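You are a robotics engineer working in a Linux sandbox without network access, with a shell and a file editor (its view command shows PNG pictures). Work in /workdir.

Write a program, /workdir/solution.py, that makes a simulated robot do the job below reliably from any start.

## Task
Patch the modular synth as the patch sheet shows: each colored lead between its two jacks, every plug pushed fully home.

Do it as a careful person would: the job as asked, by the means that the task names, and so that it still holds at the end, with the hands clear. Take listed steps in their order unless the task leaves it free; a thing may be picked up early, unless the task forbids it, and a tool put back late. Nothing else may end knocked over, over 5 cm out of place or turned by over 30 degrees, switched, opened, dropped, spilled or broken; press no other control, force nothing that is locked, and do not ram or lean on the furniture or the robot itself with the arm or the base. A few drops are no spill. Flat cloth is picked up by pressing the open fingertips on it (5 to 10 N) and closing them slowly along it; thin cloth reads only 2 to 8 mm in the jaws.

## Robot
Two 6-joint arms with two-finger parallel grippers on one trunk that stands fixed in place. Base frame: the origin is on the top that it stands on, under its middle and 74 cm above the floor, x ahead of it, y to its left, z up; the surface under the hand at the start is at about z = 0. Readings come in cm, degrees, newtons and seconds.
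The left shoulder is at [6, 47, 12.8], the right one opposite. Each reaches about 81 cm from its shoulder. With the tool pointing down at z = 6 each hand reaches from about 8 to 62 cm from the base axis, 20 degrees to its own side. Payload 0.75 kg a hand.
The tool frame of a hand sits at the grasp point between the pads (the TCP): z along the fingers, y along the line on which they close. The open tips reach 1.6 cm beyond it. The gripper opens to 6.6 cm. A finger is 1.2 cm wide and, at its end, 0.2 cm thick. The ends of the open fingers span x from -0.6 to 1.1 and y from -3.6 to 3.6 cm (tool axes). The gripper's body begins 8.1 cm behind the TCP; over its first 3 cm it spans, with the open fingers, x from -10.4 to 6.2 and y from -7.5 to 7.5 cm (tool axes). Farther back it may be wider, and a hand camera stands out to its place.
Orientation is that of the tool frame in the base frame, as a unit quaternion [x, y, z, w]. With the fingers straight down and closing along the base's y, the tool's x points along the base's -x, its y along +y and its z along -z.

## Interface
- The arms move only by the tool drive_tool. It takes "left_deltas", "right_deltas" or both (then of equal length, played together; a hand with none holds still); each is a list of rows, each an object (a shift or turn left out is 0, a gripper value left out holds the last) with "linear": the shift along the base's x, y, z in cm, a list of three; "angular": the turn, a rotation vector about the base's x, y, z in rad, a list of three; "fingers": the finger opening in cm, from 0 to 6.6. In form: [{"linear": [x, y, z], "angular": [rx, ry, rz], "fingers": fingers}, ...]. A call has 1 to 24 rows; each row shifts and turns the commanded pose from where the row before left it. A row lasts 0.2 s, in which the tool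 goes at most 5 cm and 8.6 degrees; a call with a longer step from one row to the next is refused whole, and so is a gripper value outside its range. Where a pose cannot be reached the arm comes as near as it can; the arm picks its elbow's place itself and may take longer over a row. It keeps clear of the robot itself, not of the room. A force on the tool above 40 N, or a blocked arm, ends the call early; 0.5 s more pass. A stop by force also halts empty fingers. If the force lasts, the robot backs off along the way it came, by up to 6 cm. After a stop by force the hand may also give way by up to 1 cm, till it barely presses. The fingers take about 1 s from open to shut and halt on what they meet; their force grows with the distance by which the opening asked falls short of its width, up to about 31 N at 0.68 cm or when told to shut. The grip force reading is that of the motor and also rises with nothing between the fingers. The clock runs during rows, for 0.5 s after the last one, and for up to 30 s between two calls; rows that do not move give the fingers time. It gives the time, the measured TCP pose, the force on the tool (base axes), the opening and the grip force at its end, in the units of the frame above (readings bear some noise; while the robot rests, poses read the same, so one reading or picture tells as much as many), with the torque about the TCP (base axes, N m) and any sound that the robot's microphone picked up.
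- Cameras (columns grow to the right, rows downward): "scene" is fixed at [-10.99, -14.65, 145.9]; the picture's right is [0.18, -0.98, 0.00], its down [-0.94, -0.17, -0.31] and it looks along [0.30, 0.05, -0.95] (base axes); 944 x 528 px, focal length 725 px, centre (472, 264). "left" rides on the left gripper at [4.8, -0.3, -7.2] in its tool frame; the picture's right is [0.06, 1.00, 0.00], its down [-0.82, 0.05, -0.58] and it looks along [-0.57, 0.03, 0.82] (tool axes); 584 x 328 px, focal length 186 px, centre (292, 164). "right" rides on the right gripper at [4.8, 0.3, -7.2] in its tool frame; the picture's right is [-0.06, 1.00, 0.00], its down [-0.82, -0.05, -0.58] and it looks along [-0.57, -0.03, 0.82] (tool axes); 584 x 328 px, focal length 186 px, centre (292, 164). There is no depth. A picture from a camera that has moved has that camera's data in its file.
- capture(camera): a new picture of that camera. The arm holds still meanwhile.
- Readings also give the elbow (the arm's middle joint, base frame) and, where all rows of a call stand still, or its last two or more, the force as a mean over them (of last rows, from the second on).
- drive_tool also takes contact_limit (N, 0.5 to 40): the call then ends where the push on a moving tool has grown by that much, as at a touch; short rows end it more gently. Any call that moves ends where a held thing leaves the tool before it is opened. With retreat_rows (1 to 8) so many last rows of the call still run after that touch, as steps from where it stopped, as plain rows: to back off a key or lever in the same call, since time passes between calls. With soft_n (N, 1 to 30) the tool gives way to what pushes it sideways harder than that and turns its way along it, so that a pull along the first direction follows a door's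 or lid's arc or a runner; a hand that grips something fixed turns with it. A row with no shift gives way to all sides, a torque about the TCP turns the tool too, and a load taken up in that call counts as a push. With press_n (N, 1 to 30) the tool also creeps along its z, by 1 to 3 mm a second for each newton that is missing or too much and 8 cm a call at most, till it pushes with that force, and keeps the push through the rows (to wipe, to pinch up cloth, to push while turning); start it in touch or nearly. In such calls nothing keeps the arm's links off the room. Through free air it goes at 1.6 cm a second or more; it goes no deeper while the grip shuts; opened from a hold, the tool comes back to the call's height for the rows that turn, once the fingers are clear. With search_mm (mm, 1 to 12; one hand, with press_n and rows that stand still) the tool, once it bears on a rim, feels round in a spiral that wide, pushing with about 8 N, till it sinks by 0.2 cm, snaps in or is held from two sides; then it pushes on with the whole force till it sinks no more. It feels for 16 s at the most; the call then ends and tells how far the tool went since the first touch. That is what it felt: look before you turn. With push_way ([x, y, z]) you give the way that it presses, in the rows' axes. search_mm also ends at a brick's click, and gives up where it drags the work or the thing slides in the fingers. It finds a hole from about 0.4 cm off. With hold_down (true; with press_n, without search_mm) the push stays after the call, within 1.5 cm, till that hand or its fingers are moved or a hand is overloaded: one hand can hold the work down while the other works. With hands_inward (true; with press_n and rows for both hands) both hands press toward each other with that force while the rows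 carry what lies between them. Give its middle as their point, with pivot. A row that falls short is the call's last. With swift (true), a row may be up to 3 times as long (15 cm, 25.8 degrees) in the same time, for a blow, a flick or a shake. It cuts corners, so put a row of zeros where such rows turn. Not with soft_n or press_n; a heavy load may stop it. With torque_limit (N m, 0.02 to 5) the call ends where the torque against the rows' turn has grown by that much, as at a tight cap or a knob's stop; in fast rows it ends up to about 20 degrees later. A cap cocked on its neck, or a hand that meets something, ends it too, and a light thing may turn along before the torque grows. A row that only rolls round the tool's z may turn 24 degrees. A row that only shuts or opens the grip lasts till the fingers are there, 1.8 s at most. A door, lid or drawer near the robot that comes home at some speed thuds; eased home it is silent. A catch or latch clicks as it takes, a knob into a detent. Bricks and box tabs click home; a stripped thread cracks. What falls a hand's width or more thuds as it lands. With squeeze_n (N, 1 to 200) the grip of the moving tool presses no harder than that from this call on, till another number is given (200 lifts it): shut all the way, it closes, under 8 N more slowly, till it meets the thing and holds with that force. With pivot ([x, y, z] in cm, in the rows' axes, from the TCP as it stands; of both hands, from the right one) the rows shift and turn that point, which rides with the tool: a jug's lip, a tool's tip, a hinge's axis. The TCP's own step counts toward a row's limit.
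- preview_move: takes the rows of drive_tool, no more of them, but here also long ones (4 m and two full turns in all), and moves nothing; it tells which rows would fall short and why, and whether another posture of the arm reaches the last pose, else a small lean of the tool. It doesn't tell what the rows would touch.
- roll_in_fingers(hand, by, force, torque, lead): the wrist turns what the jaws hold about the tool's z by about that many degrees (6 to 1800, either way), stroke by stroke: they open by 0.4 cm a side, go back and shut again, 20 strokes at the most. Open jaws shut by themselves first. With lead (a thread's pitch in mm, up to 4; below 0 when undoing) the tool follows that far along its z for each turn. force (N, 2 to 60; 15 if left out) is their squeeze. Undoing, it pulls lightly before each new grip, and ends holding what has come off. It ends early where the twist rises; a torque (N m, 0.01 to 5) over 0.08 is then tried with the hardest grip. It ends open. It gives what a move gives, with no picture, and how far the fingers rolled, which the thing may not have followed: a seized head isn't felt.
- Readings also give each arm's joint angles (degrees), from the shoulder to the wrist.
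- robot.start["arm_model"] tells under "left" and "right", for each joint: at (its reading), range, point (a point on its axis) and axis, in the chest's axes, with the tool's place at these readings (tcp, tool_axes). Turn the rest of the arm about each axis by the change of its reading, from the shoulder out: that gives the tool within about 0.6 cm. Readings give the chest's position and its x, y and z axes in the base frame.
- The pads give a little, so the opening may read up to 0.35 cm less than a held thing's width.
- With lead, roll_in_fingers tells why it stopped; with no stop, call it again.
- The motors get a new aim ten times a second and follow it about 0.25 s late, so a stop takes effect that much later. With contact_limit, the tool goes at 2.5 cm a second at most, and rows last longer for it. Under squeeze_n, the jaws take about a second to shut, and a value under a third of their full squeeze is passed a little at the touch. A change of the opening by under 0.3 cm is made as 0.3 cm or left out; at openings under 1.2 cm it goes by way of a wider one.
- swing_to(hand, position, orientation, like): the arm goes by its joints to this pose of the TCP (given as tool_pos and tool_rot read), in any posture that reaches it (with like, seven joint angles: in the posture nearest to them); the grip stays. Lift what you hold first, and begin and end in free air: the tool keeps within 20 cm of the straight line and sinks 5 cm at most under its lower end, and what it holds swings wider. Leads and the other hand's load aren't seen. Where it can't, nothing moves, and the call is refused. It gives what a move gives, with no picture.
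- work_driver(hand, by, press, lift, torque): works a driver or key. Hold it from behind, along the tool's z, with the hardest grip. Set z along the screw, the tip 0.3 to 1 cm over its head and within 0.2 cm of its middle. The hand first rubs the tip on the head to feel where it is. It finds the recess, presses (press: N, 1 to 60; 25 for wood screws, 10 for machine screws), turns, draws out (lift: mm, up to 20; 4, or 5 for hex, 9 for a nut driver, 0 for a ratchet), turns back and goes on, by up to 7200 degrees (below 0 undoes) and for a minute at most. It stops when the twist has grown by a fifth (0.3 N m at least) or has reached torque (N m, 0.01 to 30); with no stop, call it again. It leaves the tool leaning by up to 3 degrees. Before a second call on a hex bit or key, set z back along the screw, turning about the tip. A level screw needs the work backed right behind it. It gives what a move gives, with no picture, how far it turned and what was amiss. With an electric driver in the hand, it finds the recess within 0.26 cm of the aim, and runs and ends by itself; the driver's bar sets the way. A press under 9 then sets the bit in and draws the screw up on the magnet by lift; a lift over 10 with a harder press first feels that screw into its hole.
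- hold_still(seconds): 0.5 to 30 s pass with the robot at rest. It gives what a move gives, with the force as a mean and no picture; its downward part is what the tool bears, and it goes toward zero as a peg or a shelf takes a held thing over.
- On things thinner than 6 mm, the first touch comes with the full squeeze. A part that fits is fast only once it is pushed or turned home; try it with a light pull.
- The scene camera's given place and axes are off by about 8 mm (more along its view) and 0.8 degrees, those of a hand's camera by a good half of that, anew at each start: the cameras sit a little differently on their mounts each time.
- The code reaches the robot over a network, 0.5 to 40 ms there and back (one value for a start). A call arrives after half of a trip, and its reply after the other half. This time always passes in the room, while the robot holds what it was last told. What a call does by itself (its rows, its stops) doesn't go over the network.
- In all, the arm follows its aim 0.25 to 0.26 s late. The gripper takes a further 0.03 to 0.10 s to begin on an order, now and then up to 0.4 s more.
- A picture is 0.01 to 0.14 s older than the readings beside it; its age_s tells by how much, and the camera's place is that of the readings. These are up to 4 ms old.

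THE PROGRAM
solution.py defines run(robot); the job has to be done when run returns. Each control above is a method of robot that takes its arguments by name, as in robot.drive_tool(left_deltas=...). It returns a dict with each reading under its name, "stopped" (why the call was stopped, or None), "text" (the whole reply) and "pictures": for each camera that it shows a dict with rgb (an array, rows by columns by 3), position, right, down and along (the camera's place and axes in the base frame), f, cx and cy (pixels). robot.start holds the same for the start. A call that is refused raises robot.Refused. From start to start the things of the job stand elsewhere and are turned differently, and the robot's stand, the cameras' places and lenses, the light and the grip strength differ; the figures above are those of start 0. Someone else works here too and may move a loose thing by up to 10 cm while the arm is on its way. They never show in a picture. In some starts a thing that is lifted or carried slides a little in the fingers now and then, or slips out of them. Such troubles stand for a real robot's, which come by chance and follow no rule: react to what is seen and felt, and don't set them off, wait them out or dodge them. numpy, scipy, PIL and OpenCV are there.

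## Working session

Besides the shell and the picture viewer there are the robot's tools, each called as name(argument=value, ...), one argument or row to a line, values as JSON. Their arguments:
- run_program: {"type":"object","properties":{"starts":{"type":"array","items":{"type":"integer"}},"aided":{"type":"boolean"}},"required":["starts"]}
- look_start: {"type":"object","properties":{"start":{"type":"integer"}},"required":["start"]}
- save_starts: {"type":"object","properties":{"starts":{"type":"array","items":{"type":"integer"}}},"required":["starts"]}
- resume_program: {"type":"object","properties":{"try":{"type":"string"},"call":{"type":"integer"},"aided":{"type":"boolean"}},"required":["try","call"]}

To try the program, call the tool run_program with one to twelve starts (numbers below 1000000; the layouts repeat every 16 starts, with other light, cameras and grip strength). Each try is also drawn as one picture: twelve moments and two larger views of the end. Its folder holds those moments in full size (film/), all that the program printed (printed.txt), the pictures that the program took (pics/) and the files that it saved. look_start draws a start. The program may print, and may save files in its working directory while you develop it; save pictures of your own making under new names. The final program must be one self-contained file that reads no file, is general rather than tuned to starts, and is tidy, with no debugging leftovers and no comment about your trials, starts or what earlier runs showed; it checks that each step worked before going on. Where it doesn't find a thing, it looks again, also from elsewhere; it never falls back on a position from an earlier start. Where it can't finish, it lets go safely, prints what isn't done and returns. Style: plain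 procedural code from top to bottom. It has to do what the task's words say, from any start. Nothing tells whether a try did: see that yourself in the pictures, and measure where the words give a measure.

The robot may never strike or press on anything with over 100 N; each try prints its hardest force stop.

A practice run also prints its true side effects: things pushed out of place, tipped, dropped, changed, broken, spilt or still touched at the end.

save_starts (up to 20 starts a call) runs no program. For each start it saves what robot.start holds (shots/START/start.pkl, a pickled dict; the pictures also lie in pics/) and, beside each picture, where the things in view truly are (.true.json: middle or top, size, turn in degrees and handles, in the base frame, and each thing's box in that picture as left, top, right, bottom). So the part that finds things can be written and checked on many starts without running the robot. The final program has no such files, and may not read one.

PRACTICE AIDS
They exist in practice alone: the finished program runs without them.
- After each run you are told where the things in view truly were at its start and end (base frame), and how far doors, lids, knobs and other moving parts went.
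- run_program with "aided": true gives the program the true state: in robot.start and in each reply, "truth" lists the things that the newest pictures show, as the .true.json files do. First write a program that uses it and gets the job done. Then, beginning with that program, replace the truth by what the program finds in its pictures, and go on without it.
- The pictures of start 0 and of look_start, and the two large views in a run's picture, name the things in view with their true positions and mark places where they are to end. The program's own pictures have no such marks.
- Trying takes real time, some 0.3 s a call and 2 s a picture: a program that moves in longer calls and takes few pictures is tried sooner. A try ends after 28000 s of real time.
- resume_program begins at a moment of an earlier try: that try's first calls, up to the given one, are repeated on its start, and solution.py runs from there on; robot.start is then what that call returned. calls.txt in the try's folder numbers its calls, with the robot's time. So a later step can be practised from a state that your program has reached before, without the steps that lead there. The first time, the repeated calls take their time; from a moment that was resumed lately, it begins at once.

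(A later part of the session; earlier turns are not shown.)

```bash
cd /workdir; ls; wc -l src/*; cat src/a_model.py src/b_motion.py
```

```text
dev
last.sh
lg.sh
mk.sh
mont.py
old
pics
runs
sh.sh
shots
solution.py
src
start0
t13.py
t14.py
t15.py
t16.py
t17.py
t18.py
t19.py
t20.py
t21.py
t22.py
t23.py
t24.py
t25.py
t26.py
v
  185 src/a_model.py
  213 src/b_motion.py
  259 src/c_panel.py
  183 src/d_plugs.py
   55 src/e_sheet.py
  249 src/f_grip.py
  213 src/g_patch.py
   16 src/x4.py
   22 src/x5.py
   50 src/z_dev.py
 1445 total
"""Patches the modular synth as the patch sheet shows. Lengths are in cm, joint angles in degrees.

The hand cameras calibrate both arms on the synth's printed panel and read the sheet. Each plug is then
picked up, stood in its jack, let go and pushed home on its shoulder.
"""
import cv2
import numpy as np
from scipy.spatial.transform import Rotation

HANDS = ('left', 'right')
SIDE = {'left': 1, 'right': -1}
OTHER = {'left': 'right', 'right': 'left'}
UP = np.array([0., 0., 1.])

# Arm: joint ranges kept to, half the play that friction leaves, and the give of each joint (degrees per N m).
LOW = np.array([-150, -85, 16, -170, 10, -172])
HIGH = np.array([150, 68, 163, 170, 122, 172])
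PLAY = np.array([.25, .48, .40, .12, .04, .08])
GIVE = np.array([.45, .27, .21, .95, .5, 1.1])
PAD = np.array([0, 0, 1.1])
TIP_CORNER = np.array([.78, 0, 1.6])

# Panel frame: origin in the middle of the panel's face, x toward the knobs, y to the left.
PANEL_Z = 6.2
UPPER, LOWER = -1.2, -5.8
JACKS = {'SEQ CLOCK': (UPPER, 15.75), 'SEQ PITCH': (UPPER, 12.25), 'SEQ GATE': (LOWER, 14),
         'OSC PITCH': (UPPER, 8.75), 'OSC RAMP': (UPPER, 5.25), 'OSC PULSE': (LOWER, 7),
         'FILTER IN': (UPPER, 1.75), 'FILTER OUT': (UPPER, -1.75), 'FILTER CUTOFF': (LOWER, 0),
         'ENV OUT': (UPPER, -7), 'ENV GATE': (LOWER, -7),
         'AMP IN': (UPPER, -12.25), 'AMP OUT': (UPPER, -15.75), 'AMP LEVEL': (LOWER, -14)}
KNOBS = np.array([(4., y) for y in np.arange(-15.75, 16, 3.5)])
RING_RADIUS, KNOB_RADIUS = .85, .83
# The sheet leans back and shows the panel's layout at this scale, with its middle this far up the slope.
SHEET_LEAN, SHEET_SCALE, SHEET_MIDDLE = np.radians(30), 1.1, 17.55

# A plug is a pair: the root of its pin and the way that the pin points.
PIN, COLLAR, BODY_END, GRIP_AT, CORD = 3.1, .5, 3.1, 2., 34.
# At this height a hand passes over the loops of patched leads.
OVER_LOOPS = 27
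# The leads' colours: hue, its tolerance, and the least saturation.
COLOURS = {'red': (-1, 12, .55), 'orange': (24, 10, .68), 'yellow': (53, 16, .58), 'green': (133, 28, .38),
           'blue': (228, 25, .45)}

S = {}


def unit(v):
    return np.asarray(v, float) / (np.linalg.norm(v) + 1e-12)


def rz(degrees):
    c, s = np.cos(np.radians(degrees)), np.sin(np.radians(degrees))
    return np.array([[c, -s, 0], [s, c, 0], [0, 0, 1]])


def ry(degrees):
    c, s = np.cos(np.radians(degrees)), np.sin(np.radians(degrees))
    return np.array([[c, 0, s], [0, 1, 0], [-s, 0, c]])


def turn(vector):
    return cv2.Rodrigues(np.asarray(vector, float))[0]


def turn_of(matrix):
    return Rotation.from_matrix(matrix).as_rotvec()


def bearing(v):
    return np.degrees(np.arctan2(v[1], v[0]))


def wrap(degrees):
    return (degrees + 180) % 360 - 180


def frame(z, x):
    z = unit(z)
    x = unit(x - z * np.dot(x, z))
    return np.c_[x, np.cross(z, x), z]


def shoulder(hand):
    return np.array([6, 47 * SIDE[hand], 12.8])


def chain(hand, q):
    """The joints' points and axes, and the tool's pose."""
    s = -SIDE[hand]
    upper = rz(s * q[0]) @ ry(q[1])
    fore = upper @ ry(q[2])
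    rolled = fore @ rz(s * q[3])
    axes = rolled @ ry(q[4]) @ rz(s * q[5])
    base = shoulder(hand)
    elbow = base + upper @ [6, 0, 30]
    wrist = elbow + 30 * fore[:, 2]
    return ([base, base, elbow, wrist, wrist, wrist],
            [s * UP, upper[:, 1], upper[:, 1], s * fore[:, 2], rolled[:, 1], s * axes[:, 2]],
            (wrist + 19.97 * axes[:, 2], axes))


def forward(hand, q):
    return chain(hand, q)[2]


def inverse(hand, point, axes, slack=0.):
    """Joint angles for a pose of the tool, or None where it is out of range."""
    s = -SIDE[hand]
    w = point - 19.97 * axes[:, 2] - shoulder(hand)
    link, crank = np.hypot(6, 30), np.degrees(np.arctan2(6, 30))
    c = (w @ w - link ** 2 - 900) / (60 * link)
    if abs(c) > 1:
        return None
    bend = np.arccos(c)
    lift = np.degrees(np.arctan2(np.hypot(w[0], w[1]), w[2]) - np.arctan2(30 * np.sin(bend), link + 30 * c))
    bend = np.degrees(bend)
    m = (rz(bearing(w)) @ ry(lift + bend)).T @ axes
    q = np.array([s * bearing(w), lift - crank, bend + crank, s * bearing(m[:2, 2]),
                  np.degrees(np.arccos(np.clip(m[2, 2], -1, 1))), s * bearing([-m[2, 0], m[2, 1]])])
    return q if np.all(q > LOW - slack) and np.all(q < HIGH + slack) else None


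def errors(hand, state=None):
    """The arm's calibration: six joint offsets, the camera's shift and the camera's turn on its mount."""
    first = 3 + 12 * HANDS.index(hand)
    return (S['state'] if state is None else state)[first:first + 12]


def read_joints(hand):
    return np.delete(S['reading'][hand + '_joint angles'], 2)


def joints(hand):
    return read_joints(hand) + errors(hand)[:6]


def tool(hand):
    return forward(hand, joints(hand))


def opening(hand):
    return S['reading'][hand + '_width']


def mount(hand, state=None):
    """The camera's pose in the tool frame."""
    e = errors(hand, state)
    place, axes = S['mount'][hand]
    return place + e[6:9], turn(np.radians(e[9:])) @ axes


def camera(hand, read, state=None):
    point, axes = forward(hand, read + errors(hand, state)[:6])
    place, tilt = mount(hand, state)
    return point + axes @ place, axes @ tilt


def panel(state=None):
    x, y, yaw = (S['state'] if state is None else state)[:3]
    return np.array([x, y, PANEL_Z]), rz(yaw)


def on_panel(x, y, z=0.):
    origin, axes = panel()
    return origin + axes @ [x, y, z]


def jack_point(name):
    return on_panel(*JACKS[name])


def tip_of(plug, beyond=0.):
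    return plug[0] + (PIN + beyond) * plug[1]


def middle_of(plug):
    return plug[0] - GRIP_AT * plug[1]


def in_tool(pose, plug):
    return pose[1].T @ (plug[0] - pose[0]), pose[1].T @ plug[1]


def in_room(pose, held):
    return pose[0] + pose[1] @ held[0], pose[1] @ held[1]


def box_distance(points, low, high):
    d = np.maximum(np.subtract(low, points), points - high)
    return np.linalg.norm(np.maximum(d, 0), axis=-1) + np.minimum(d.max(-1), 0)


def rod_distance(points, a, b):
    way = np.subtract(b, a)
    t = np.clip((points - a) @ way / (way @ way), 0, 1)
    return np.linalg.norm(points - a - t[..., None] * way, axis=-1)


def room_distance(points, skip=None):
    """How far points are from the synth, the plugs in it, the sheet and the robot's own stand."""
    origin, axes = panel()
    local = (points - origin) @ axes
    d = [box_distance(local, [-9.2, -18.5, -20], [9.2, 18.5, .1]),
         box_distance(local, [3.1, -16.7, -1], [4.9, 16.7, 1.4]),
         rod_distance(points, [0, 0, 0], [0, 0, 3]) - 5.2, rod_distance(points, [0, 0, 0], [-4, 0, 80]) - 3.2]
    d += [rod_distance(points, shoulder(h) * [1, 1, 0] - 9 * UP, shoulder(h) - 10 * UP) - 11 for h in HANDS]
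    d += [rod_distance(local, JACKS[j] + (0,), JACKS[j] + (3.4,)) - .7 for j in S['standing'] if j != skip]
    if S['sheet'] is not None:
        origin, axes = S['sheet']
        d.append(box_distance((points - origin) @ axes, [0, -21, -15], [31, 21, 0]))
    return np.min(d, axis=0)


def arm_spheres(hand, q, width):
    """Balls that fill the arm and the plug that it holds: middles, radii, and which ones may reach the table."""
    half = [(.1, width / 2 + .2, 1., .6), (.1, width / 2 + .7, -1.2, .9), (.1, width / 2 + 1.4, -3.6, 1.4),
            (.1, width / 2 + 2, -6.2, 1.9), (0, 5.6, -9.8, 2.2), (0, 2.4, -10, 2.6), (4.7, .6, -8.4, 1.5),
            (-9.5, 1.4, -10.3, .8), (-10.3, 1.4, -11.6, .8), (-7, .5, -12.4, 1.8)]
    balls = half + [(x, -y, z, r) for x, y, z, r in half] + [(0, 0, -14.5, 3.5), (0, 0, -20, 4)]
    if hand in S['held']:
        balls.append((*tip_of(S['held'][hand], -.3), .3))
    balls = np.array(balls)
    points, _, (tcp, axes) = chain(hand, q)
    return (np.vstack([tcp + balls[:, :3] @ axes.T, np.linspace(points[3], points[2], 5)[1:]]),
            np.r_[balls[:, 3], 3.5, 3.5, 3.5, 4], np.r_[balls[:, 2] > -4, np.zeros(4)])


def cord_end(hand, q):
    return tip_of(in_room(forward(hand, q), S['held'][hand]), -7.2)


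def clearance(hand, q, width=None, skip=None, low=False, partner=None):
    """The least gap between the arm and the room or the other arm, or the slack of the held lead if that is less.

    With low, the fingers may come down to the table; partner is the other arm's posture, if not its present one.
    """
    other = OTHER[hand]
    partner = joints(other) if partner is None else partner
    middles, radii, ends = arm_spheres(hand, q, opening(hand) if width is None else width)
    others, sizes, _ = arm_spheres(other, partner, opening(other))
    apart = (np.linalg.norm(middles[:, None] - others, axis=2) - sizes).min(1) - 1
    gap = (np.min([room_distance(middles, skip), middles[:, 2] + 10 * low * ends, apart], axis=0) - radii).min()
    if hand in S['held']:
        fixed = [jack_point(j) + 5 * UP for j in S['standing'] if S['standing'][j] == S['colour']]
        fixed += [cord_end(other, partner)] if other in S['held'] else []
        gap = min([gap] + [CORD - np.linalg.norm(cord_end(hand, q) - end) for end in fixed])
    return gap


def drive(aims, fingers=None, **options):
    """Sends hands through poses given as the motors read them; tells why they stopped early, if they did."""
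    rows = {hand: [] for hand in aims}
    for poses in zip(*aims.values()):
        steps = [(p - S['aim'][hand][0], turn_of(r @ S['aim'][hand][1].T)) for hand, (p, r) in zip(aims, poses)]
        count = int(max(max(np.linalg.norm(shift) / 4.8, np.linalg.norm(twist) / .145) for shift, twist in steps)) + 1
        for hand, pose, (shift, twist) in zip(aims, poses, steps):
            rows[hand] += [{'linear': list(shift / count), 'angular': list(twist / count)}] * count
            S['aim'][hand] = pose
    if fingers is not None:
        for hand in rows:
            rows[hand][0] = dict(rows[hand][0], fingers=fingers)
    for first in range(0, max(map(len, rows.values())), 24):
        S['reading'] = S['robot'].drive_tool(**{h + '_deltas': rows[h][first:first + 24] for h in rows}, **options)
        if S['reading']['stopped']:
            for hand in rows:
                anchor(hand)
            return S['reading']['stopped']
    return None


def anchor(hand):
    """Takes the place where the hand has come to rest as the start of its next move."""
    S['aim'][hand] = forward(hand, read_joints(hand) + S['slack'][hand])


def follow(paths, fingers=None, **options):
    """Moves arms through true joint angles, leading each joint by the play that its friction takes up."""
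    aims = {hand: [] for hand in paths}
    for hand, path in paths.items():
        last = joints(hand)
        for q in path:
            moving = np.abs(q - last) > .07
            S['slack'][hand] = np.where(moving, PLAY * np.sign(q - last), S['slack'][hand])
            last = np.where(moving, q, last)
            aims[hand].append(forward(hand, last - errors(hand)[:6] + S['slack'][hand]))
    stopped = drive(aims, fingers, **options)
    for hand in paths:
        anchor(hand)
    return not stopped


def grip(hand, width):
    drive({hand: [S['aim'][hand]]}, width)


def wait(hand, seconds):
    drive({hand: [S['aim'][hand]] * int(seconds / .2)})


def spaced(paths, speed):
    """Samples fine paths of equal length into rows, at that many cm a second, starting and ending gently."""
    steps = []
    for hand, path in paths.items():
        poses = [forward(hand, q) for q in path]
        steps.append([max(np.linalg.norm(b[0] - a[0]) / (speed * .2), np.linalg.norm(turn_of(b[1] @ a[1].T)) / .13,
                          np.abs(qb - qa).max() / 10, 1e-6) for a, b, qa, qb in zip(poses, poses[1:], path, path[1:])])
    times = np.r_[0, np.cumsum(np.max(steps, axis=0))]
    rates = np.r_[.5, np.ones(max(int(np.ceil(times[-1] - 1.2)), 0)), .5, .2]
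    at = np.cumsum(rates) / rates.sum() * times[-1]
    return {hand: np.transpose([np.interp(at, times, column) for column in np.transpose(path)])
            for hand, path in paths.items()}


def sweep(start, end):
    return list(np.linspace(start, end, int(np.abs(end - start).max() / 4) + 2))


def straight(hand, start, end):
    """Joint angles along a straight line between two poses, or None where a part of it is out of reach."""
    twist = turn_of(end[1] @ start[1].T)
    count = int(max(np.linalg.norm(end[0] - start[0]) / 1.5, np.linalg.norm(twist) / .08)) + 2
    path = [inverse(hand, start[0] + t * (end[0] - start[0]), turn(t * twist) @ start[1], 2.5)
            for t in np.linspace(0, 1, count)]
    if any(q is None for q in path) or np.abs(np.diff(path, axis=0)).max() > 40:
        return None
    return path


def slide(hand, point, axes=None, speed=10, **options):
    """Moves the tool along a straight line; tells whether it got through."""
    now = tool(hand)
    path = straight(hand, now, (point, now[1] if axes is None else axes))
    return path is not None and follow(spaced({hand: path}, speed), **options)


def settle(hand, point, axes, tolerance=.1, at=PAD):
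    """Corrects the tool until its point `at` rests where that pose puts it."""
    q = inverse(hand, point, axes, 2.5)
    for attempt in range(5):
        p, r = tool(hand)
        miss = np.linalg.norm(p + r @ at - point - axes @ at)
        if miss < tolerance * (1 + attempt / 4) or q is None or not follow({hand: [q]}):
            break
    return miss


def raised(hand, q, height):
    """A way up from a posture to that height, drawing in toward the shoulder where the arm is too short."""
    point, axes = forward(hand, q)
    if point[2] >= height:
        return [q]
    inward = unit((shoulder(hand) - point) * [1, 1, 0])
    for share in (0, .25, .5, 1):
        path = straight(hand, (point, axes), (point + (height - point[2]) * (UP + share * inward), axes))
        if path is not None:
            return path
    return [q]


def route(hand, start, goal, width, height=0):
    """A path between two postures that keeps off the room, over a higher way where the direct one does not."""
    best = None
    ends = min(clearance(hand, q, width) for q in (start, goal))
    for z in [height] + [z for z in (14, 19, 24, 30, 36) if z > height]:
        out, back = raised(hand, start, z), raised(hand, goal, z)
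        path = out + sweep(out[-1], back[-1]) + back[::-1]
        gap = min(clearance(hand, q, width) for q in path)
        if best is None or gap > best[0] + .2:
            best = gap, path
        if gap > min(2.5, ends - .3):
            break
    return best[1] if best[0] > min(.8, ends - .3) else None


def travel(hand, goal, fingers=None, speed=20, height=0):
    """Moves to a posture by a clear route; tells whether it got there."""
    if goal is None:
        return False
    path = route(hand, joints(hand), goal, max(opening(hand), fingers or 0), height)
    return path is not None and follow(spaced({hand: path}, speed), fingers)


def together(goals, speed=12):
    """Moves both arms to their postures at once, if that way is clear; tells whether they got there."""
    if any(q is None for q in goals.values()):
        return False
    paths = {hand: np.linspace(joints(hand), goals[hand], 25) for hand in HANDS}
    gaps = [min(clearance(hand, paths[hand][k], partner=paths[OTHER[hand]][k]) for hand in HANDS) for k in range(25)]
    dev('together', min(gaps), gaps[0], gaps[-1])
    return min(gaps) > min(.8, gaps[0] - .3) and follow(spaced(paths, speed))


def parking(hand):
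    return inverse(hand, np.array([27, 48 * SIDE[hand], 27.]), frame([.25, 0, -1], [-1, 0, 0]))


def park(hand):
    return np.abs(joints(hand) - parking(hand)).max() < 8 or travel(hand, parking(hand), height=OVER_LOOPS)
```

```bash
cd /workdir; cat src/c_panel.py src/d_plugs.py src/e_sheet.py
```

```text
def look(hand):
    """A picture from the hand, with the camera's calibrated pose in the base frame."""
    picture = S['robot'].capture(camera=hand)['pictures'][hand]
    view = {key: picture[key] for key in ('rgb', 'f', 'cx', 'cy')}
    view.update(hand=hand, read=read_joints(hand), width=opening(hand))
    view['pose'] = camera(hand, view['read'])
    return view


def project(view, points, pose=None):
    place, axes = pose or view['pose']
    local = (points - place) @ axes
    return local[..., :2] / np.maximum(local[..., 2:], 1e-3) * view['f'] + [view['cx'] - .5, view['cy'] - .5]


def ray(view, pixel):
    return view['pose'][1] @ unit([pixel[0] + .5 - view['cx'], pixel[1] + .5 - view['cy'], view['f']])


def sample(image, pixels):
    """Values of an image between its pixels; NaN outside it."""
    where = np.clip(pixels, -10, 5000).astype('f4')
    values = cv2.remap(image, where if where.ndim == 3 else where.reshape(1, -1, 2), None, cv2.INTER_LINEAR,
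                       borderValue=(np.nan,) * 4)
    return values.reshape(pixels.shape[:-1] + image.shape[2:])


def contrast(image, size):
    """The image's detail up to that size, with strong and weak contrast brought nearer to each other."""
    known = np.isfinite(image).astype('f4')
    fine, broad = [cv2.GaussianBlur(np.nan_to_num(image), (0, 0), s) / (cv2.GaussianBlur(known, (0, 0), s) + 1e-6)
                   for s in (size / 5, size)]
    return np.tanh((fine - broad) / .2) * known


def panel_drawing(eye, step, scale, yaw):
    """The panel from above as an eye at that place sees it, in logarithms of brightness."""
    rows, columns = 2 * int(12 / step), 2 * int(23 / step)
    image = np.full((2 * rows, 2 * columns), -.3, 'f4')
    size = 2 * scale / step

    def pixel(p):
        return np.round([columns - .5, rows - .5] - size * (np.array(p) @ rz(yaw)[:2, :2].T)[..., ::-1]).astype(int)

    boxes = [(-9.1, 9.1, -18.5, 18.5, -1.2), (-8.3, 6.3, -17.5, 17.5, 0)]
    for x0, x1, y0, y1, value in boxes + [(-8.3, 6.3, y, y, -1.) for y in (-10.5, -3.5, 3.5, 10.5)]:
        cv2.fillConvexPoly(image, pixel([(x0, y0), (x0, y1), (x1, y1), (x1, y0)]), value)
    for jack in JACKS.values():
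        cv2.circle(image, tuple(pixel(jack)), int(RING_RADIUS * size), -.8, -1)
    for knob in KNOBS:
        top = knob + (knob - eye[:2]) * 1.3 / max(eye[2] - 1.3, 1)
        cv2.line(image, tuple(pixel(knob)), tuple(pixel(top)), -1.2, int(2 * KNOB_RADIUS * size))
    return cv2.resize(image, (columns, rows), interpolation=cv2.INTER_AREA)


def match_panel(view, pose, reach, yaws, scales, step):
    """Camera poses in the panel frame under which the picture best matches the panel's drawing, best first."""
    place, axes = pose
    rows, columns = int((12 + reach) / step), int((23 + reach) / step)
    x, y = np.meshgrid((rows - .5 - np.arange(2 * rows)) * step, (columns - .5 - np.arange(2 * columns)) * step,
                       indexing='ij')
    ground = np.stack([x, y, 0 * x], -1)
    flat = sample(np.log(view['rgb'].astype('f4').mean(2) + 12), project(view, ground, pose))
    flat = contrast(flat, 1 / step) * np.clip(2.5 * place[2] / np.linalg.norm(ground - place, axis=2), 0, 1)
    found = []
    for yaw in yaws:
        for scale in scales:
            drawing = contrast(panel_drawing(place, step, scale, yaw), 1 / step)
            score = cv2.matchTemplate(flat.astype('f4'), drawing, cv2.TM_CCORR) / scale
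            at = np.unravel_index(score.argmax(), score.shape)
            shift = np.r_[((np.array(score.shape) - 1) / 2 - at) * step, 0]
            found.append((score[at], (rz(-yaw) @ (place - shift) / scale, rz(-yaw) @ axes)))
    return [pose for _, pose in sorted(found, key=lambda item: -item[0])]


def panel_marks(eye):
    """Points on the panel's edges and lines: place, way to the brighter side, and kind (a jack's number, or less)."""
    marks = []
    for number, jack in enumerate(JACKS.values()):
        marks += [(jack + RING_RADIUS * way, way, number) for way in (rz(a)[:2, 0] for a in np.arange(16) * 22.5)]
    for x in np.arange(-7.9, 6.1, .5):
        marks += [((x, y), (0, 1), -1) for y in (-10.5, -3.5, 3.5, 10.5)]
        marks += [((x, 17.46 * s), (0, -s), -2) for s in (-1, 1)]
    for y in np.arange(-17, 17.1, .5):
        marks.append(((-8.31, y), (1, 0), -2))
        sight = (6.3, y) + np.linspace(0, min(1, 1.5 / eye[2]), 8)[:, None, None] * (eye[:2] - (6.3, y))
        if np.linalg.norm(sight - KNOBS, axis=2).min() > KNOB_RADIUS + .3:
            marks.append(((6.31, y), (-1, 0), -2))
    for knob in KNOBS[np.linalg.norm(eye[:2] - KNOBS, axis=1) > .5 * eye[2]]:
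        ways = [rz(bearing(eye[:2] - knob) + a)[:2, 0] for a in (-56, -28, 0, 28, 56)]
        marks += [(knob + KNOB_RADIUS * way, way, -2) for way in ways]
    places, ways, kinds = zip(*marks)
    return np.c_[places, np.zeros(len(marks))], np.c_[ways, np.zeros(len(marks))], np.array(kinds)


def fit_marks(view, pose, marks, spread, spans):
    """Pulls a camera pose onto the edges seen near the marks.

    Gives the pose, its information matrix, the number of jacks that fit and the share of marks that fit.
    """
    grey = cv2.GaussianBlur(view['rgb'].astype('f4').mean(2), (0, 0), .6)
    places, ways, kinds = marks
    place, axes = pose
    prior = np.repeat([spread ** -2, (spread / 35) ** -2], 3)
    offsets = np.arange(-14, 14.1, .5)
    every = np.arange(len(places))
    for span in spans:
        pixels, along, across = [project(view, places + .01 * d, (place, axes))
                                 for d in (0, np.cross(UP, ways), ways)]
        normal = (along - pixels)[:, ::-1] * [1, -1]
        normal /= np.linalg.norm(normal, axis=1)[:, None] + 1e-9
        gain = ((across - pixels) * normal).sum(1) / .01
        normal, gain = normal * np.sign(gain)[:, None], np.abs(gain)
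        profile = sample(grey, pixels[:, None] + offsets[:, None] * normal[:, None])
        before, middle, after, at = profile[:, :-6], profile[:, 3:-3], profile[:, 6:], offsets[3:-3]
        level = np.fmax.reduce(profile[:, 18:-18], axis=1)[:, None] + 15
        strength = np.nan_to_num(np.where(kinds[:, None] == -1, 2 * (np.minimum(before, after) - middle),
                                          profile[:, 4:-2] - profile[:, 2:-4] + .3 * (after - before)) / level)
        peaks = (strength >= np.roll(strength, -1, 1)) & (strength > np.roll(strength, 1, 1))
        reach = np.clip(gain * span, 1.2, 11)[:, None]
        score = np.minimum(strength, .3) * peaks * (np.abs(at) <= reach) * np.exp(-.5 * (at / reach) ** 2)
        best = np.clip(score.argmax(1), 1, len(at) - 2)
        a, b, c = (strength[every, best + k] for k in (-1, 0, 1))
        seen = (np.isfinite(profile[:, 22:-22]).all(1) & (gain > 1.3) & (level[:, 0] > 50)
                & ((places - place) @ axes[:, 2] > 2))
        used = seen & (score[every, best] > .06)
        edges = (pixels + (at[best] + .25 * (a - c) / np.minimum(a - 2 * b + c, -1e-6))[:, None] * normal)[used]
        noise = .35 + .03 * gain[used]
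        for _ in range(4):
            misses = [((project(view, places[used], (place + d[:3], turn(d[3:]) @ axes)) - edges)
                       * normal[used]).sum(1) for d in np.vstack([np.zeros(6), np.eye(6) * 1e-4])]
            miss, slope = misses[0], (np.array(misses[1:]) - misses[0]) / 1e-4
            weight = .25 / (noise * (1 + (miss / (noise + .4 * gain[used] * (span - .2))) ** 2 / 2)) ** 2
            information = slope * weight @ slope.T
            gone = np.r_[place - pose[0], turn_of(axes @ pose[1].T)]
            step = np.linalg.solve(information + np.diag(prior), -slope @ (weight * miss) - prior * gone)
            place, axes = place + step[:3], turn(step[3:]) @ axes
    good = kinds[used][np.abs(miss) < 2 * noise]
    return (place, axes), information, np.sum(np.bincount(good[good >= 0]) >= 10), len(good) / max(seen.sum(), 1)


def learn(miss_of, noise):
    """Updates the estimate of the synth's place and the arms' errors by one measurement (a Kalman step)."""
    start, doubt = S['state'], S['doubt']
    state = start
    for _ in range(3):
        miss = miss_of(state)
        slope = np.transpose([(miss_of(state + d) - miss) / 1e-3 for d in np.eye(len(state)) * 1e-3])
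        gain = doubt @ slope.T @ np.linalg.inv(slope @ doubt @ slope.T + noise)
        state = start - gain @ (miss + slope @ (start - state))
    S['state'], S['doubt'] = state, doubt - gain @ slope @ doubt


def eye_over_panel(view, state=None):
    origin, axes = panel(state)
    place, tilt = camera(view['hand'], view['read'], state)
    return axes.T @ (place - origin), axes.T @ tilt


def track_panel(view, wide=False, note=True):
    """Finds the panel in a picture. Sets the picture's pose by it and, with note, learns from it."""
    expected = eye_over_panel(view)
    if expected[0][2] < 1.5:
        return False

    def guesses():
        if not wide:
            yield expected, .5, (.4, .3, .2, .2)
        search = (26, range(-40, 41, 4), (.94, 1.03), .3) if wide else (3, (-5, -2.5, 0, 2.5, 5), (.9, .95, 1, 1.05, 1.11), .2)
        for pose in match_panel(view, expected, *search)[:3]:
            yield pose, 2, (.9, .9, .7, .7, .5, .3, .2, .2)

    for guess, spread, spans in guesses():
        pose, information, jacks, share = fit_marks(view, guess, panel_marks(guess[0]), spread, spans)
        if share > .62 and jacks >= (6 if wide else 2):
            break
    else:
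        return False

    def miss_of(state):
        place, axes = eye_over_panel(view, state)
        return np.r_[place - pose[0], turn_of(axes @ pose[1].T)]

    dev('      track', wide, jacks, share, miss_of(S['state'])[:3], np.degrees(miss_of(S['state'])[3:]))
    if note and np.abs(miss_of(S['state'])[:2]).max() > 1.2 and (wide or S['sheet'] is not None):
        if jacks < 4:
            return False
        S['doubt'][:3], S['doubt'][:, :3] = 0, 0
        S['doubt'][:3, :3] = np.diag([20., 20., 30.]) ** 2
    if note:
        learn(miss_of, np.linalg.inv(information + np.eye(6)) + np.diag(np.repeat([.12, .005], 3) ** 2))
    origin, axes = panel()
    view['pose'] = origin + axes @ pose[0], axes @ pose[1]
    return True


def learn_fingertips(hand, views):
    """Calibrates the camera's mount on the corners of the open fingers, which stay put from picture to picture."""
    grey = np.percentile([v['rgb'].mean(2) for v in views], 70, axis=0).astype('f4')
    view = views[0]
    for side in (-1, 1):
        corner = TIP_CORNER + [0, side * 3.38, 0]
        guess = project(view, corner, mount(hand))
        grid = guess + np.stack(np.meshgrid(*[np.arange(-32, 32, .25)] * 2), -1)
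        patch = sample(grey, grid)
        dark = patch < (np.percentile(patch, 5) + np.percentile(patch, 70)) / 2
        _, labels, stats, _ = cv2.connectedComponentsWithStats(dark.astype('u1'))
        if len(stats) < 2:
            continue
        finger = grid[labels == 1 + stats[1:, 4].argmax()]
        seen = finger[np.argmax(finger @ [-.62 * side, -.78])]
        if np.abs(seen - guess).max() < 30:
            learn(lambda state: project(view, corner, mount(hand, state)) - seen, np.eye(2) * .8 ** 2)


def facing(heading, lean):
    """The tool's axes with the fingers dipping by `lean` below the level and the camera underneath."""
    return rz(heading) @ ry(lean) @ frame([1, 0, 0], [0, 0, -1])


def aimed(hand, target, distance, axes, tilt=14):
    """The posture with these axes from which the camera sees the target that many degrees above its middle."""
    place, eye = mount(hand)
    sight = axes @ eye @ [0, -np.sin(np.radians(tilt)), np.cos(np.radians(tilt))]
    return inverse(hand, target - distance * sight - axes @ place, axes)


def calibrate(hand):
    """Views the panel from several sides; tells whether it was found often enough."""
    side, views, found = SIDE[hand], [], 0
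    for y, distance, heading, lean, roll in ((4, 27, 0, 96, 0), (6, 22, 45, 75, 0), (9, 20, 10, 105, 20), (4, 21, 80, 92, 0),
                                             (7, 19, 15, 70, -22), (-3, 20, 30, 58, 15), (8, 17, 5, 55, 0),
                                             (2, 26, 50, 85, 0)):
        axes = facing(S['state'][2] - side * heading, lean) @ rz(side * roll)
        goal = aimed(hand, on_panel(-2, side * y), distance, axes)
        if goal is not None and clearance(hand, goal, 6.6) > 2.5 and travel(hand, goal, 6.6):
            views.append(look(hand))
            found += (found > 0 and track_panel(views[-1])) or track_panel(views[-1], wide=True)
    if len(views) > 2:
        learn_fingertips(hand, views)
    return found >= 3


def begin(robot):
    start = robot.start
    S.update(robot=robot, reading=start, standing={}, held={}, seen={}, colour=None, sheet=None, mount={}, aim={}, white={},
             slack={hand: np.zeros(6) for hand in HANDS}, state=np.r_[31., np.zeros(26)],
             doubt=np.diag(np.r_[20, 20, 30, [.9, .9, .9, 1.8, 1.8, 2.5, .45, .45, .45, .45, .45, .45] * 2] ** 2))
    for hand in HANDS:
        picture = start['pictures'][hand]
        axes = Rotation.from_quat(start[hand + '_tool_rot']).as_matrix()
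        eye = Rotation.from_matrix(np.c_[picture['right'], picture['down'], picture['along']]).as_matrix()
        S['mount'][hand] = axes.T @ np.subtract(picture['position'], start[hand + '_tool_pos']), axes.T @ eye
        rgb = picture['rgb'].reshape(-1, 3).astype('f4')
        grey = rgb[(rgb.min(1) > .55 * rgb.max(1)) & (rgb.min(1) > 45) & (rgb.max(1) < 245)]
        S['white'][hand] = np.median(grey / grey[:, 1:2], axis=0)
        anchor(hand)


def tint(view, colour):
    """How much each pixel looks like that colour's plastic, from 0 to 1, allowing for deep shade and glare."""
    if colour not in view:
        rgb = cv2.GaussianBlur(view['rgb'].astype('f4') / S['white'][view['hand']], (0, 0), .7)
        hue, saturation, value = cv2.split(cv2.cvtColor(rgb, cv2.COLOR_RGB2HSV))
        middle, spread, least = COLOURS[colour]
        spread = spread + 14 * np.clip(1 - value / 110, 0, 1)
        least = least - .2 * np.clip((view['rgb'].max(2) - 230.) / 15, 0, 1)
        view[colour] = (np.clip((spread - np.abs(wrap(hue - middle))) / 4 + .5, 0, 1)
                        * np.clip((saturation - least) / .25 + .5, 0, 1) * np.clip(saturation * value / 5 - .8, 0, 1)
                        ).astype('f4')
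    return view[colour]


def plug_outline():
    """Groups of points on a plug's edges (along the pin, sideways, toward the eye), with normals and weights."""
    groups = []
    for side in (-1, 1):
        for back, front, r0, r1, weight in ((-2.9, -1.9, .68, .68, .8), (-1.7, -.7, .68, .67, 1), (-4, -3.3, .26, .43, .5),
                                            (.5, 1.4, .31, .31, .6), (1.6, 2.5, .31, .31, .8)):
            groups.append((np.linspace([back, side * r0, 0], [front, side * r1, 0], 4), [0, side, 0], weight))
        arc = np.radians(np.linspace(10, 50, 4) * side)
        for along, radius, weight in ((-2.98, .68, 1), (-COLLAR, .66, 1.2), (0, .66, .5)):
            groups.append((np.c_[np.full(4, along), radius * np.sin(arc), radius * np.cos(arc)], [1, 0, 0], weight))
    groups.append((np.array([[PIN - .11, -.1, .15], [PIN - .05, -.03, .15], [PIN - .05, .03, .15], [PIN - .11, .1, .15]]), [1, 0, 0], 1.2))
    points, normals, weights = (np.array(column, float) for column in zip(*groups))
    return points, normals[:, None], weights / weights.sum()


def plug_patches():
    """Points on and around a plug, their part's number, and how much each part counts for or against its colour."""
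    body = [(s, u, .4) for s in np.linspace(-2.8, -.8, 5) for u in (-.45, 0, .45)]
    tail = [(s, 0, 0) for s in (-3.6, -4, -4.5, -5)]
    beside = [(s, u, 0) for s in (-2.8, -2.2, -1.5, -.9) for u in (-1, 1)]
    neck = [(s, u, 0) for s in (-4.2, -4.8) for u in (-.65, .65)]
    front = [(-.2, u, .5) for u in (-.4, 0, .4)] + [(s, 0, 0) for s in (.4, 1.2, 2)]
    parts = body, tail, beside, neck, front
    member = np.repeat(np.eye(5), [len(part) for part in parts], axis=0)
    return np.vstack(parts), member / member.sum(0), np.array([.72, .28, -.48, -.2, -.42])


OUTLINE, PATCHES = plug_outline(), plug_patches()


def plug_axes(view, roots, ways):
    toward = view['pose'][0] - roots
    toward -= ways * np.sum(toward * ways, axis=1, keepdims=True)
    toward /= np.linalg.norm(toward, axis=1, keepdims=True) + 1e-9
    return np.stack([ways, np.cross(toward, ways), toward], 1)


def plug_parts(view, colour, roots, ways):
    """For each of many plug poses, how much of the colour shows on each of its parts."""
    shown = sample(tint(view, colour), project(view, roots[:, None] + PATCHES[0] @ plug_axes(view, roots, ways)))
    return np.nan_to_num(shown, nan=.25) @ PATCHES[1]


def plug_quality(view, colour, plug, strict=False):
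    """How clearly a picture shows the plug in that pose, from 0 to 1; with strict, also its outline and cord."""
    body, tail, beside, neck, front = plug_parts(view, colour, plug[0][None], plug[1][None])[0]
    return min(body, 1.1 - front, *((tail + .4, 1.1 - beside, 1.3 - neck) if strict else (1.6 - beside,)))


def plug_score(view, colour, roots, ways, pixels):
    """How well colours and edges (compared that many pixels to either side) agree with each of many plug poses."""
    if 'shades' not in view:
        view['shades'] = cv2.GaussianBlur(view['rgb'].astype('f4'), (0, 0), .7)
    points, normals, weights = OUTLINE
    axes = plug_axes(view, roots, ways)
    step = (pixels / view['f'] * np.linalg.norm(view['pose'][0] - roots, axis=1))[:, None, None, None] * normals
    inner, outer = [sample(view['shades'], project(view, roots[:, None] + p.reshape(len(roots), -1, 3) @ axes))
                    .reshape(len(roots), -1, 4, 3).mean(2) for p in (points - step, points + step)]
    edges = np.nan_to_num(np.linalg.norm(inner - outer, axis=2) / (np.linalg.norm(inner + outer, axis=2) + 40))
    return .6 * plug_parts(view, colour, roots, ways) @ PATCHES[2] + edges / (edges + .12) @ weights


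def climb(score_of, spread, rounds):
    """The best-scoring numbers near zero, by drawing from a cloud that closes in on the best ones."""
    chance = np.random.default_rng(1)
    mean, shape = np.zeros(len(spread)), np.diag(spread) ** 2
    for k in range(rounds):
        tries = chance.multivariate_normal(mean, shape, 300 if k else 1200)
        tries[0] = mean
        best = tries[np.argsort(-score_of(tries, k))[:30]]
        shape = .25 * shape + .75 * (best - mean).T @ (best - mean) / len(best) + 1e-8 * np.eye(len(mean))
        mean = best.mean(0)
    return mean


def fit_plug(views, colour, plug, spread, penalty, rounds=16):
    """The plug's pose that suits the pictures best, and how clearly the last one shows it.

    The search starts within `spread` of the given pose: across the line of sight, along it, and in direction.
    """
    sight = frame(middle_of(plug) - views[-1]['pose'][0], np.array([.36, .48, .8]))
    turns = frame(plug[1], np.array([.8, .36, .48]))[:, :2]

    def poses(tries):
        ways = plug[1] + tries[..., 3:] @ turns.T
        ways /= np.linalg.norm(ways, axis=-1, keepdims=True)
        return middle_of(plug) + tries[..., :3] @ sight.T + GRIP_AT * ways, ways

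    def score_of(tries, k):
        return sum(plug_score(v, colour, *poses(tries), max(3 - k / 3, 1.)) for v in views) - penalty(*poses(tries))

    found = poses(climb(score_of, np.repeat(spread, (2, 1, 2)), rounds))
    return found, plug_quality(views[-1], colour, found)


def over_floor(roots, ways):
    """How high each plug's lowest point is over the table or the panel."""
    origin, axes = panel()
    floor = PANEL_Z * np.all(np.abs((roots - 1.5 * ways - origin) @ axes)[..., :2] < [9.2, 18.5], axis=-1)
    rise, belly = ways[..., 2], .7 * np.sqrt(1.0001 - ways[..., 2] ** 2)
    return roots[..., 2] - floor + np.min([PIN * rise - .1, -belly, -BODY_END * rise - belly], axis=0)


def unrest(roots, ways):
    """A penalty for poses in which a plug does not rest on anything, or does not lie flat."""
    gap = over_floor(roots, ways)
    return np.minimum(.1 * gap ** 2, .06) + .1 * np.clip(-gap - .6, 0, 20) + np.minimum(ways[:, 2] ** 2, .03)


def slant(roots, ways):
    """A penalty for poses in which a plug does not hang or stand pin down."""
    return .15 * (1 + ways[:, 2])


def unhidden(view, pixels):
    """Which of these pixels lie in the picture and clear of the hand's own fingers."""
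    (x0, y0), (x1, y1) = project(view, TIP_CORNER + np.outer([-.5, .5], [0, view['width'], 0]), mount(view['hand']))
    x, y = pixels[..., 0], pixels[..., 1]
    outward = np.maximum(x0 - x, x - x1)
    below = y - np.where(x < view['cx'], y0, y1)
    return ((below < np.minimum(.28 * outward, 34) - 2) | (outward < .15 * np.maximum(below, 0) - 2)) & (
        (x > 0) & (x < 2 * view['cx'] - 1) & (y > 0) & (y < 2 * view['cy'] - 1))


def believable(view, plug):
    """Whether a plug could be seen there: on the table, side on, unhidden, and not a spot printed on the sheet."""
    eye, middle = view['pose'][0], middle_of(plug)
    sight = unit(middle - eye)
    if S['sheet'] is not None:
        origin, axes = S['sheet']
        start, way = (eye - origin) @ axes, sight @ axes
        hit = start - way * start[2] / min(way[2], -1e-3)
        if 0 < hit[0] < 31 and abs(hit[1]) < 21 and np.linalg.norm(hit - start) < 1.35 * np.linalg.norm(middle - eye):
            return False
    return (0 < middle[0] < 66 and abs(middle[1]) < 68 and -1.5 < over_floor(*plug) < 9 and abs(sight @ plug[1]) < .87
            and sight[2] < -.1 and 7 < np.linalg.norm(middle - eye) < 52
            and room_distance(middle[None])[0] > -.3
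            and unhidden(view, project(view, plug[0] - np.outer([.2, 3.4], plug[1]))).all())


def spot_plugs(view, colour, penalty=unrest):
    """The loose plugs of that colour in a picture, the clearest first."""
    thickness = cv2.distanceTransform((tint(view, colour) > .5).astype('u1'), cv2.DIST_L2, 5)
    thickness = cv2.GaussianBlur(thickness, (0, 0), 1)
    rows, columns = np.nonzero((thickness >= cv2.dilate(thickness, np.ones((7, 7)))) & (thickness > 1.8))
    chance, eye, seeds = np.random.default_rng(0), view['pose'][0], []
    for k in np.argsort(-thickness[rows, columns])[:60]:
        sight = ray(view, (columns[k], rows[k]))
        ranges = .7 * view['f'] / thickness[rows[k], columns[k]] / (sight @ view['pose'][1][:, 2])
        ranges *= np.exp(chance.normal(0, .2, 1500))
        ways = chance.normal(0, 1, (1500, 3))
        if sight[2] < -.2:
            ranges[:600], ways[:600, 2] = (.7 - eye[2]) / sight[2], 0
        ways /= np.linalg.norm(ways, axis=1, keepdims=True)
        roots = eye + ranges[:, None] * sight + chance.uniform(1.1, 2.7, (1500, 1)) * ways
        scores = plug_parts(view, colour, roots, ways) @ PATCHES[2] - penalty(roots, ways) - (np.abs(ways @ sight) > .85)
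        seed = roots[scores.argmax()], ways[scores.argmax()]
        if scores.max() > .5 and 0 < seed[0][0] < 70 and abs(seed[0][1]) < 72 and seed[0][2] < 18 and sight[2] < -.05:
            seeds.append((scores.max(), seed))
    found = []
    for _, plug in sorted(seeds, key=lambda seed: -seed[0])[:8]:
        if all(np.linalg.norm(np.cross(middle_of(p) - eye, unit(middle_of(plug) - eye))) > 1.3 for _, p in found):
            plug = fit_plug([view], colour, plug, (.15, .05 * np.linalg.norm(plug[0] - eye), .15), penalty, 12)[0]
            quality = plug_quality(view, colour, plug, strict=True)
            if quality > .72 and believable(view, plug):
                found.append((quality, plug))
    return [plug for _, plug in sorted(found, key=lambda item: -item[0])]


def sheet_points(places, marks):
    """Where marks on the card's face (up its slope, to the left) lie for each place of its foot (x, y, yaw)."""
    c, s = np.cos(np.radians(places[:, 2:])), np.sin(np.radians(places[:, 2:]))
    back, left = marks[:, 0] * np.sin(SHEET_LEAN), marks[:, 1]
    return np.stack([places[:, :1] + c * back - s * left, places[:, 1:2] + s * back + c * left,
                     marks[:, 0] * np.cos(SHEET_LEAN) + 0 * c], -1)


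def read_sheet(views):
    """Finds the sheet and reads which two jacks each colour joins; None unless the reading is unambiguous."""
    dots = np.vstack([list(JACKS.values()), KNOBS]) * SHEET_SCALE + [SHEET_MIDDLE, 0]
    marks = np.vstack([dots, dots + [1.2, .7], dots - [1.3, .3], dots + [0, 1.4], dots - [0, 1.4]])
    inks = [np.log(cv2.GaussianBlur((v['rgb'] / S['white'][v['hand']]).min(2), (0, 0), 1) + 15).astype('f4')
            for v in views]

    def score_of(places):
        score = 0
        for view, ink in zip(views, inks):
            pixels = project(view, sheet_points(places, marks))
            values = np.where(unhidden(view, pixels), sample(ink, pixels), np.nan).reshape(len(places), 5, -1)
            score = score + np.nan_to_num(np.tanh(values[:, 1:] - values[:, :1])).mean((1, 2))
        return score

    seeds = []
    for yaw in range(-21, 22, 3):
        grid = np.stack(np.meshgrid(np.arange(40, 59, .7), np.arange(-24, 24, .6), [yaw]), -1).reshape(-1, 3)
        scores = score_of(grid)
        seeds.append((scores.max(), tuple(grid[scores.argmax()])))
    places = np.array([seed + climb(lambda tries, k: score_of(seed + tries), (.5, .4, 2), 6)
                       for _, seed in sorted(seeds)[-3:]])
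    place = places[score_of(places).argmax()]
    dev('sheet', place, score_of(places) / len(views))
    ring = np.array([rz(a)[:2, 0] for a in range(0, 360, 45)]) * .5
    spots = sheet_points(place[None], (dots[:len(JACKS), None] + ring).reshape(-1, 2)).reshape(len(JACKS), -1, 3)
    shown = [unhidden(view, project(view, spots)) for view in views]
    patch = {}
    for colour in COLOURS:
        cover = sum(np.nan_to_num(sample(tint(v, colour), project(v, spots))) * s for v, s in zip(views, shown)).sum(1)
        cover = cover / np.maximum(np.sum(shown, axis=(0, 2)), 4)
        patch[colour] = sorted((jack for jack, share in zip(JACKS, cover) if share > .55), key=lambda j: -JACKS[j][1])
    if any(len(pair) != 2 for pair in patch.values()):
        return None
    S['sheet'] = np.r_[place[:2], 0], rz(place[2]) @ ry(np.degrees(SHEET_LEAN) - 90)
    return patch


def view_sheet(hand, heading, aside):
    for distance in (33, 29, 25):
        target = np.array([55, S['state'][1] / 2 + aside, 15])
        goal = aimed(hand, target, distance, facing(-SIDE[hand] * heading, 28), 25)
        if goal is not None and clearance(hand, goal, 6.6) > 2.5 and travel(hand, goal, 6.6):
            return [look(hand)]
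    return []
```

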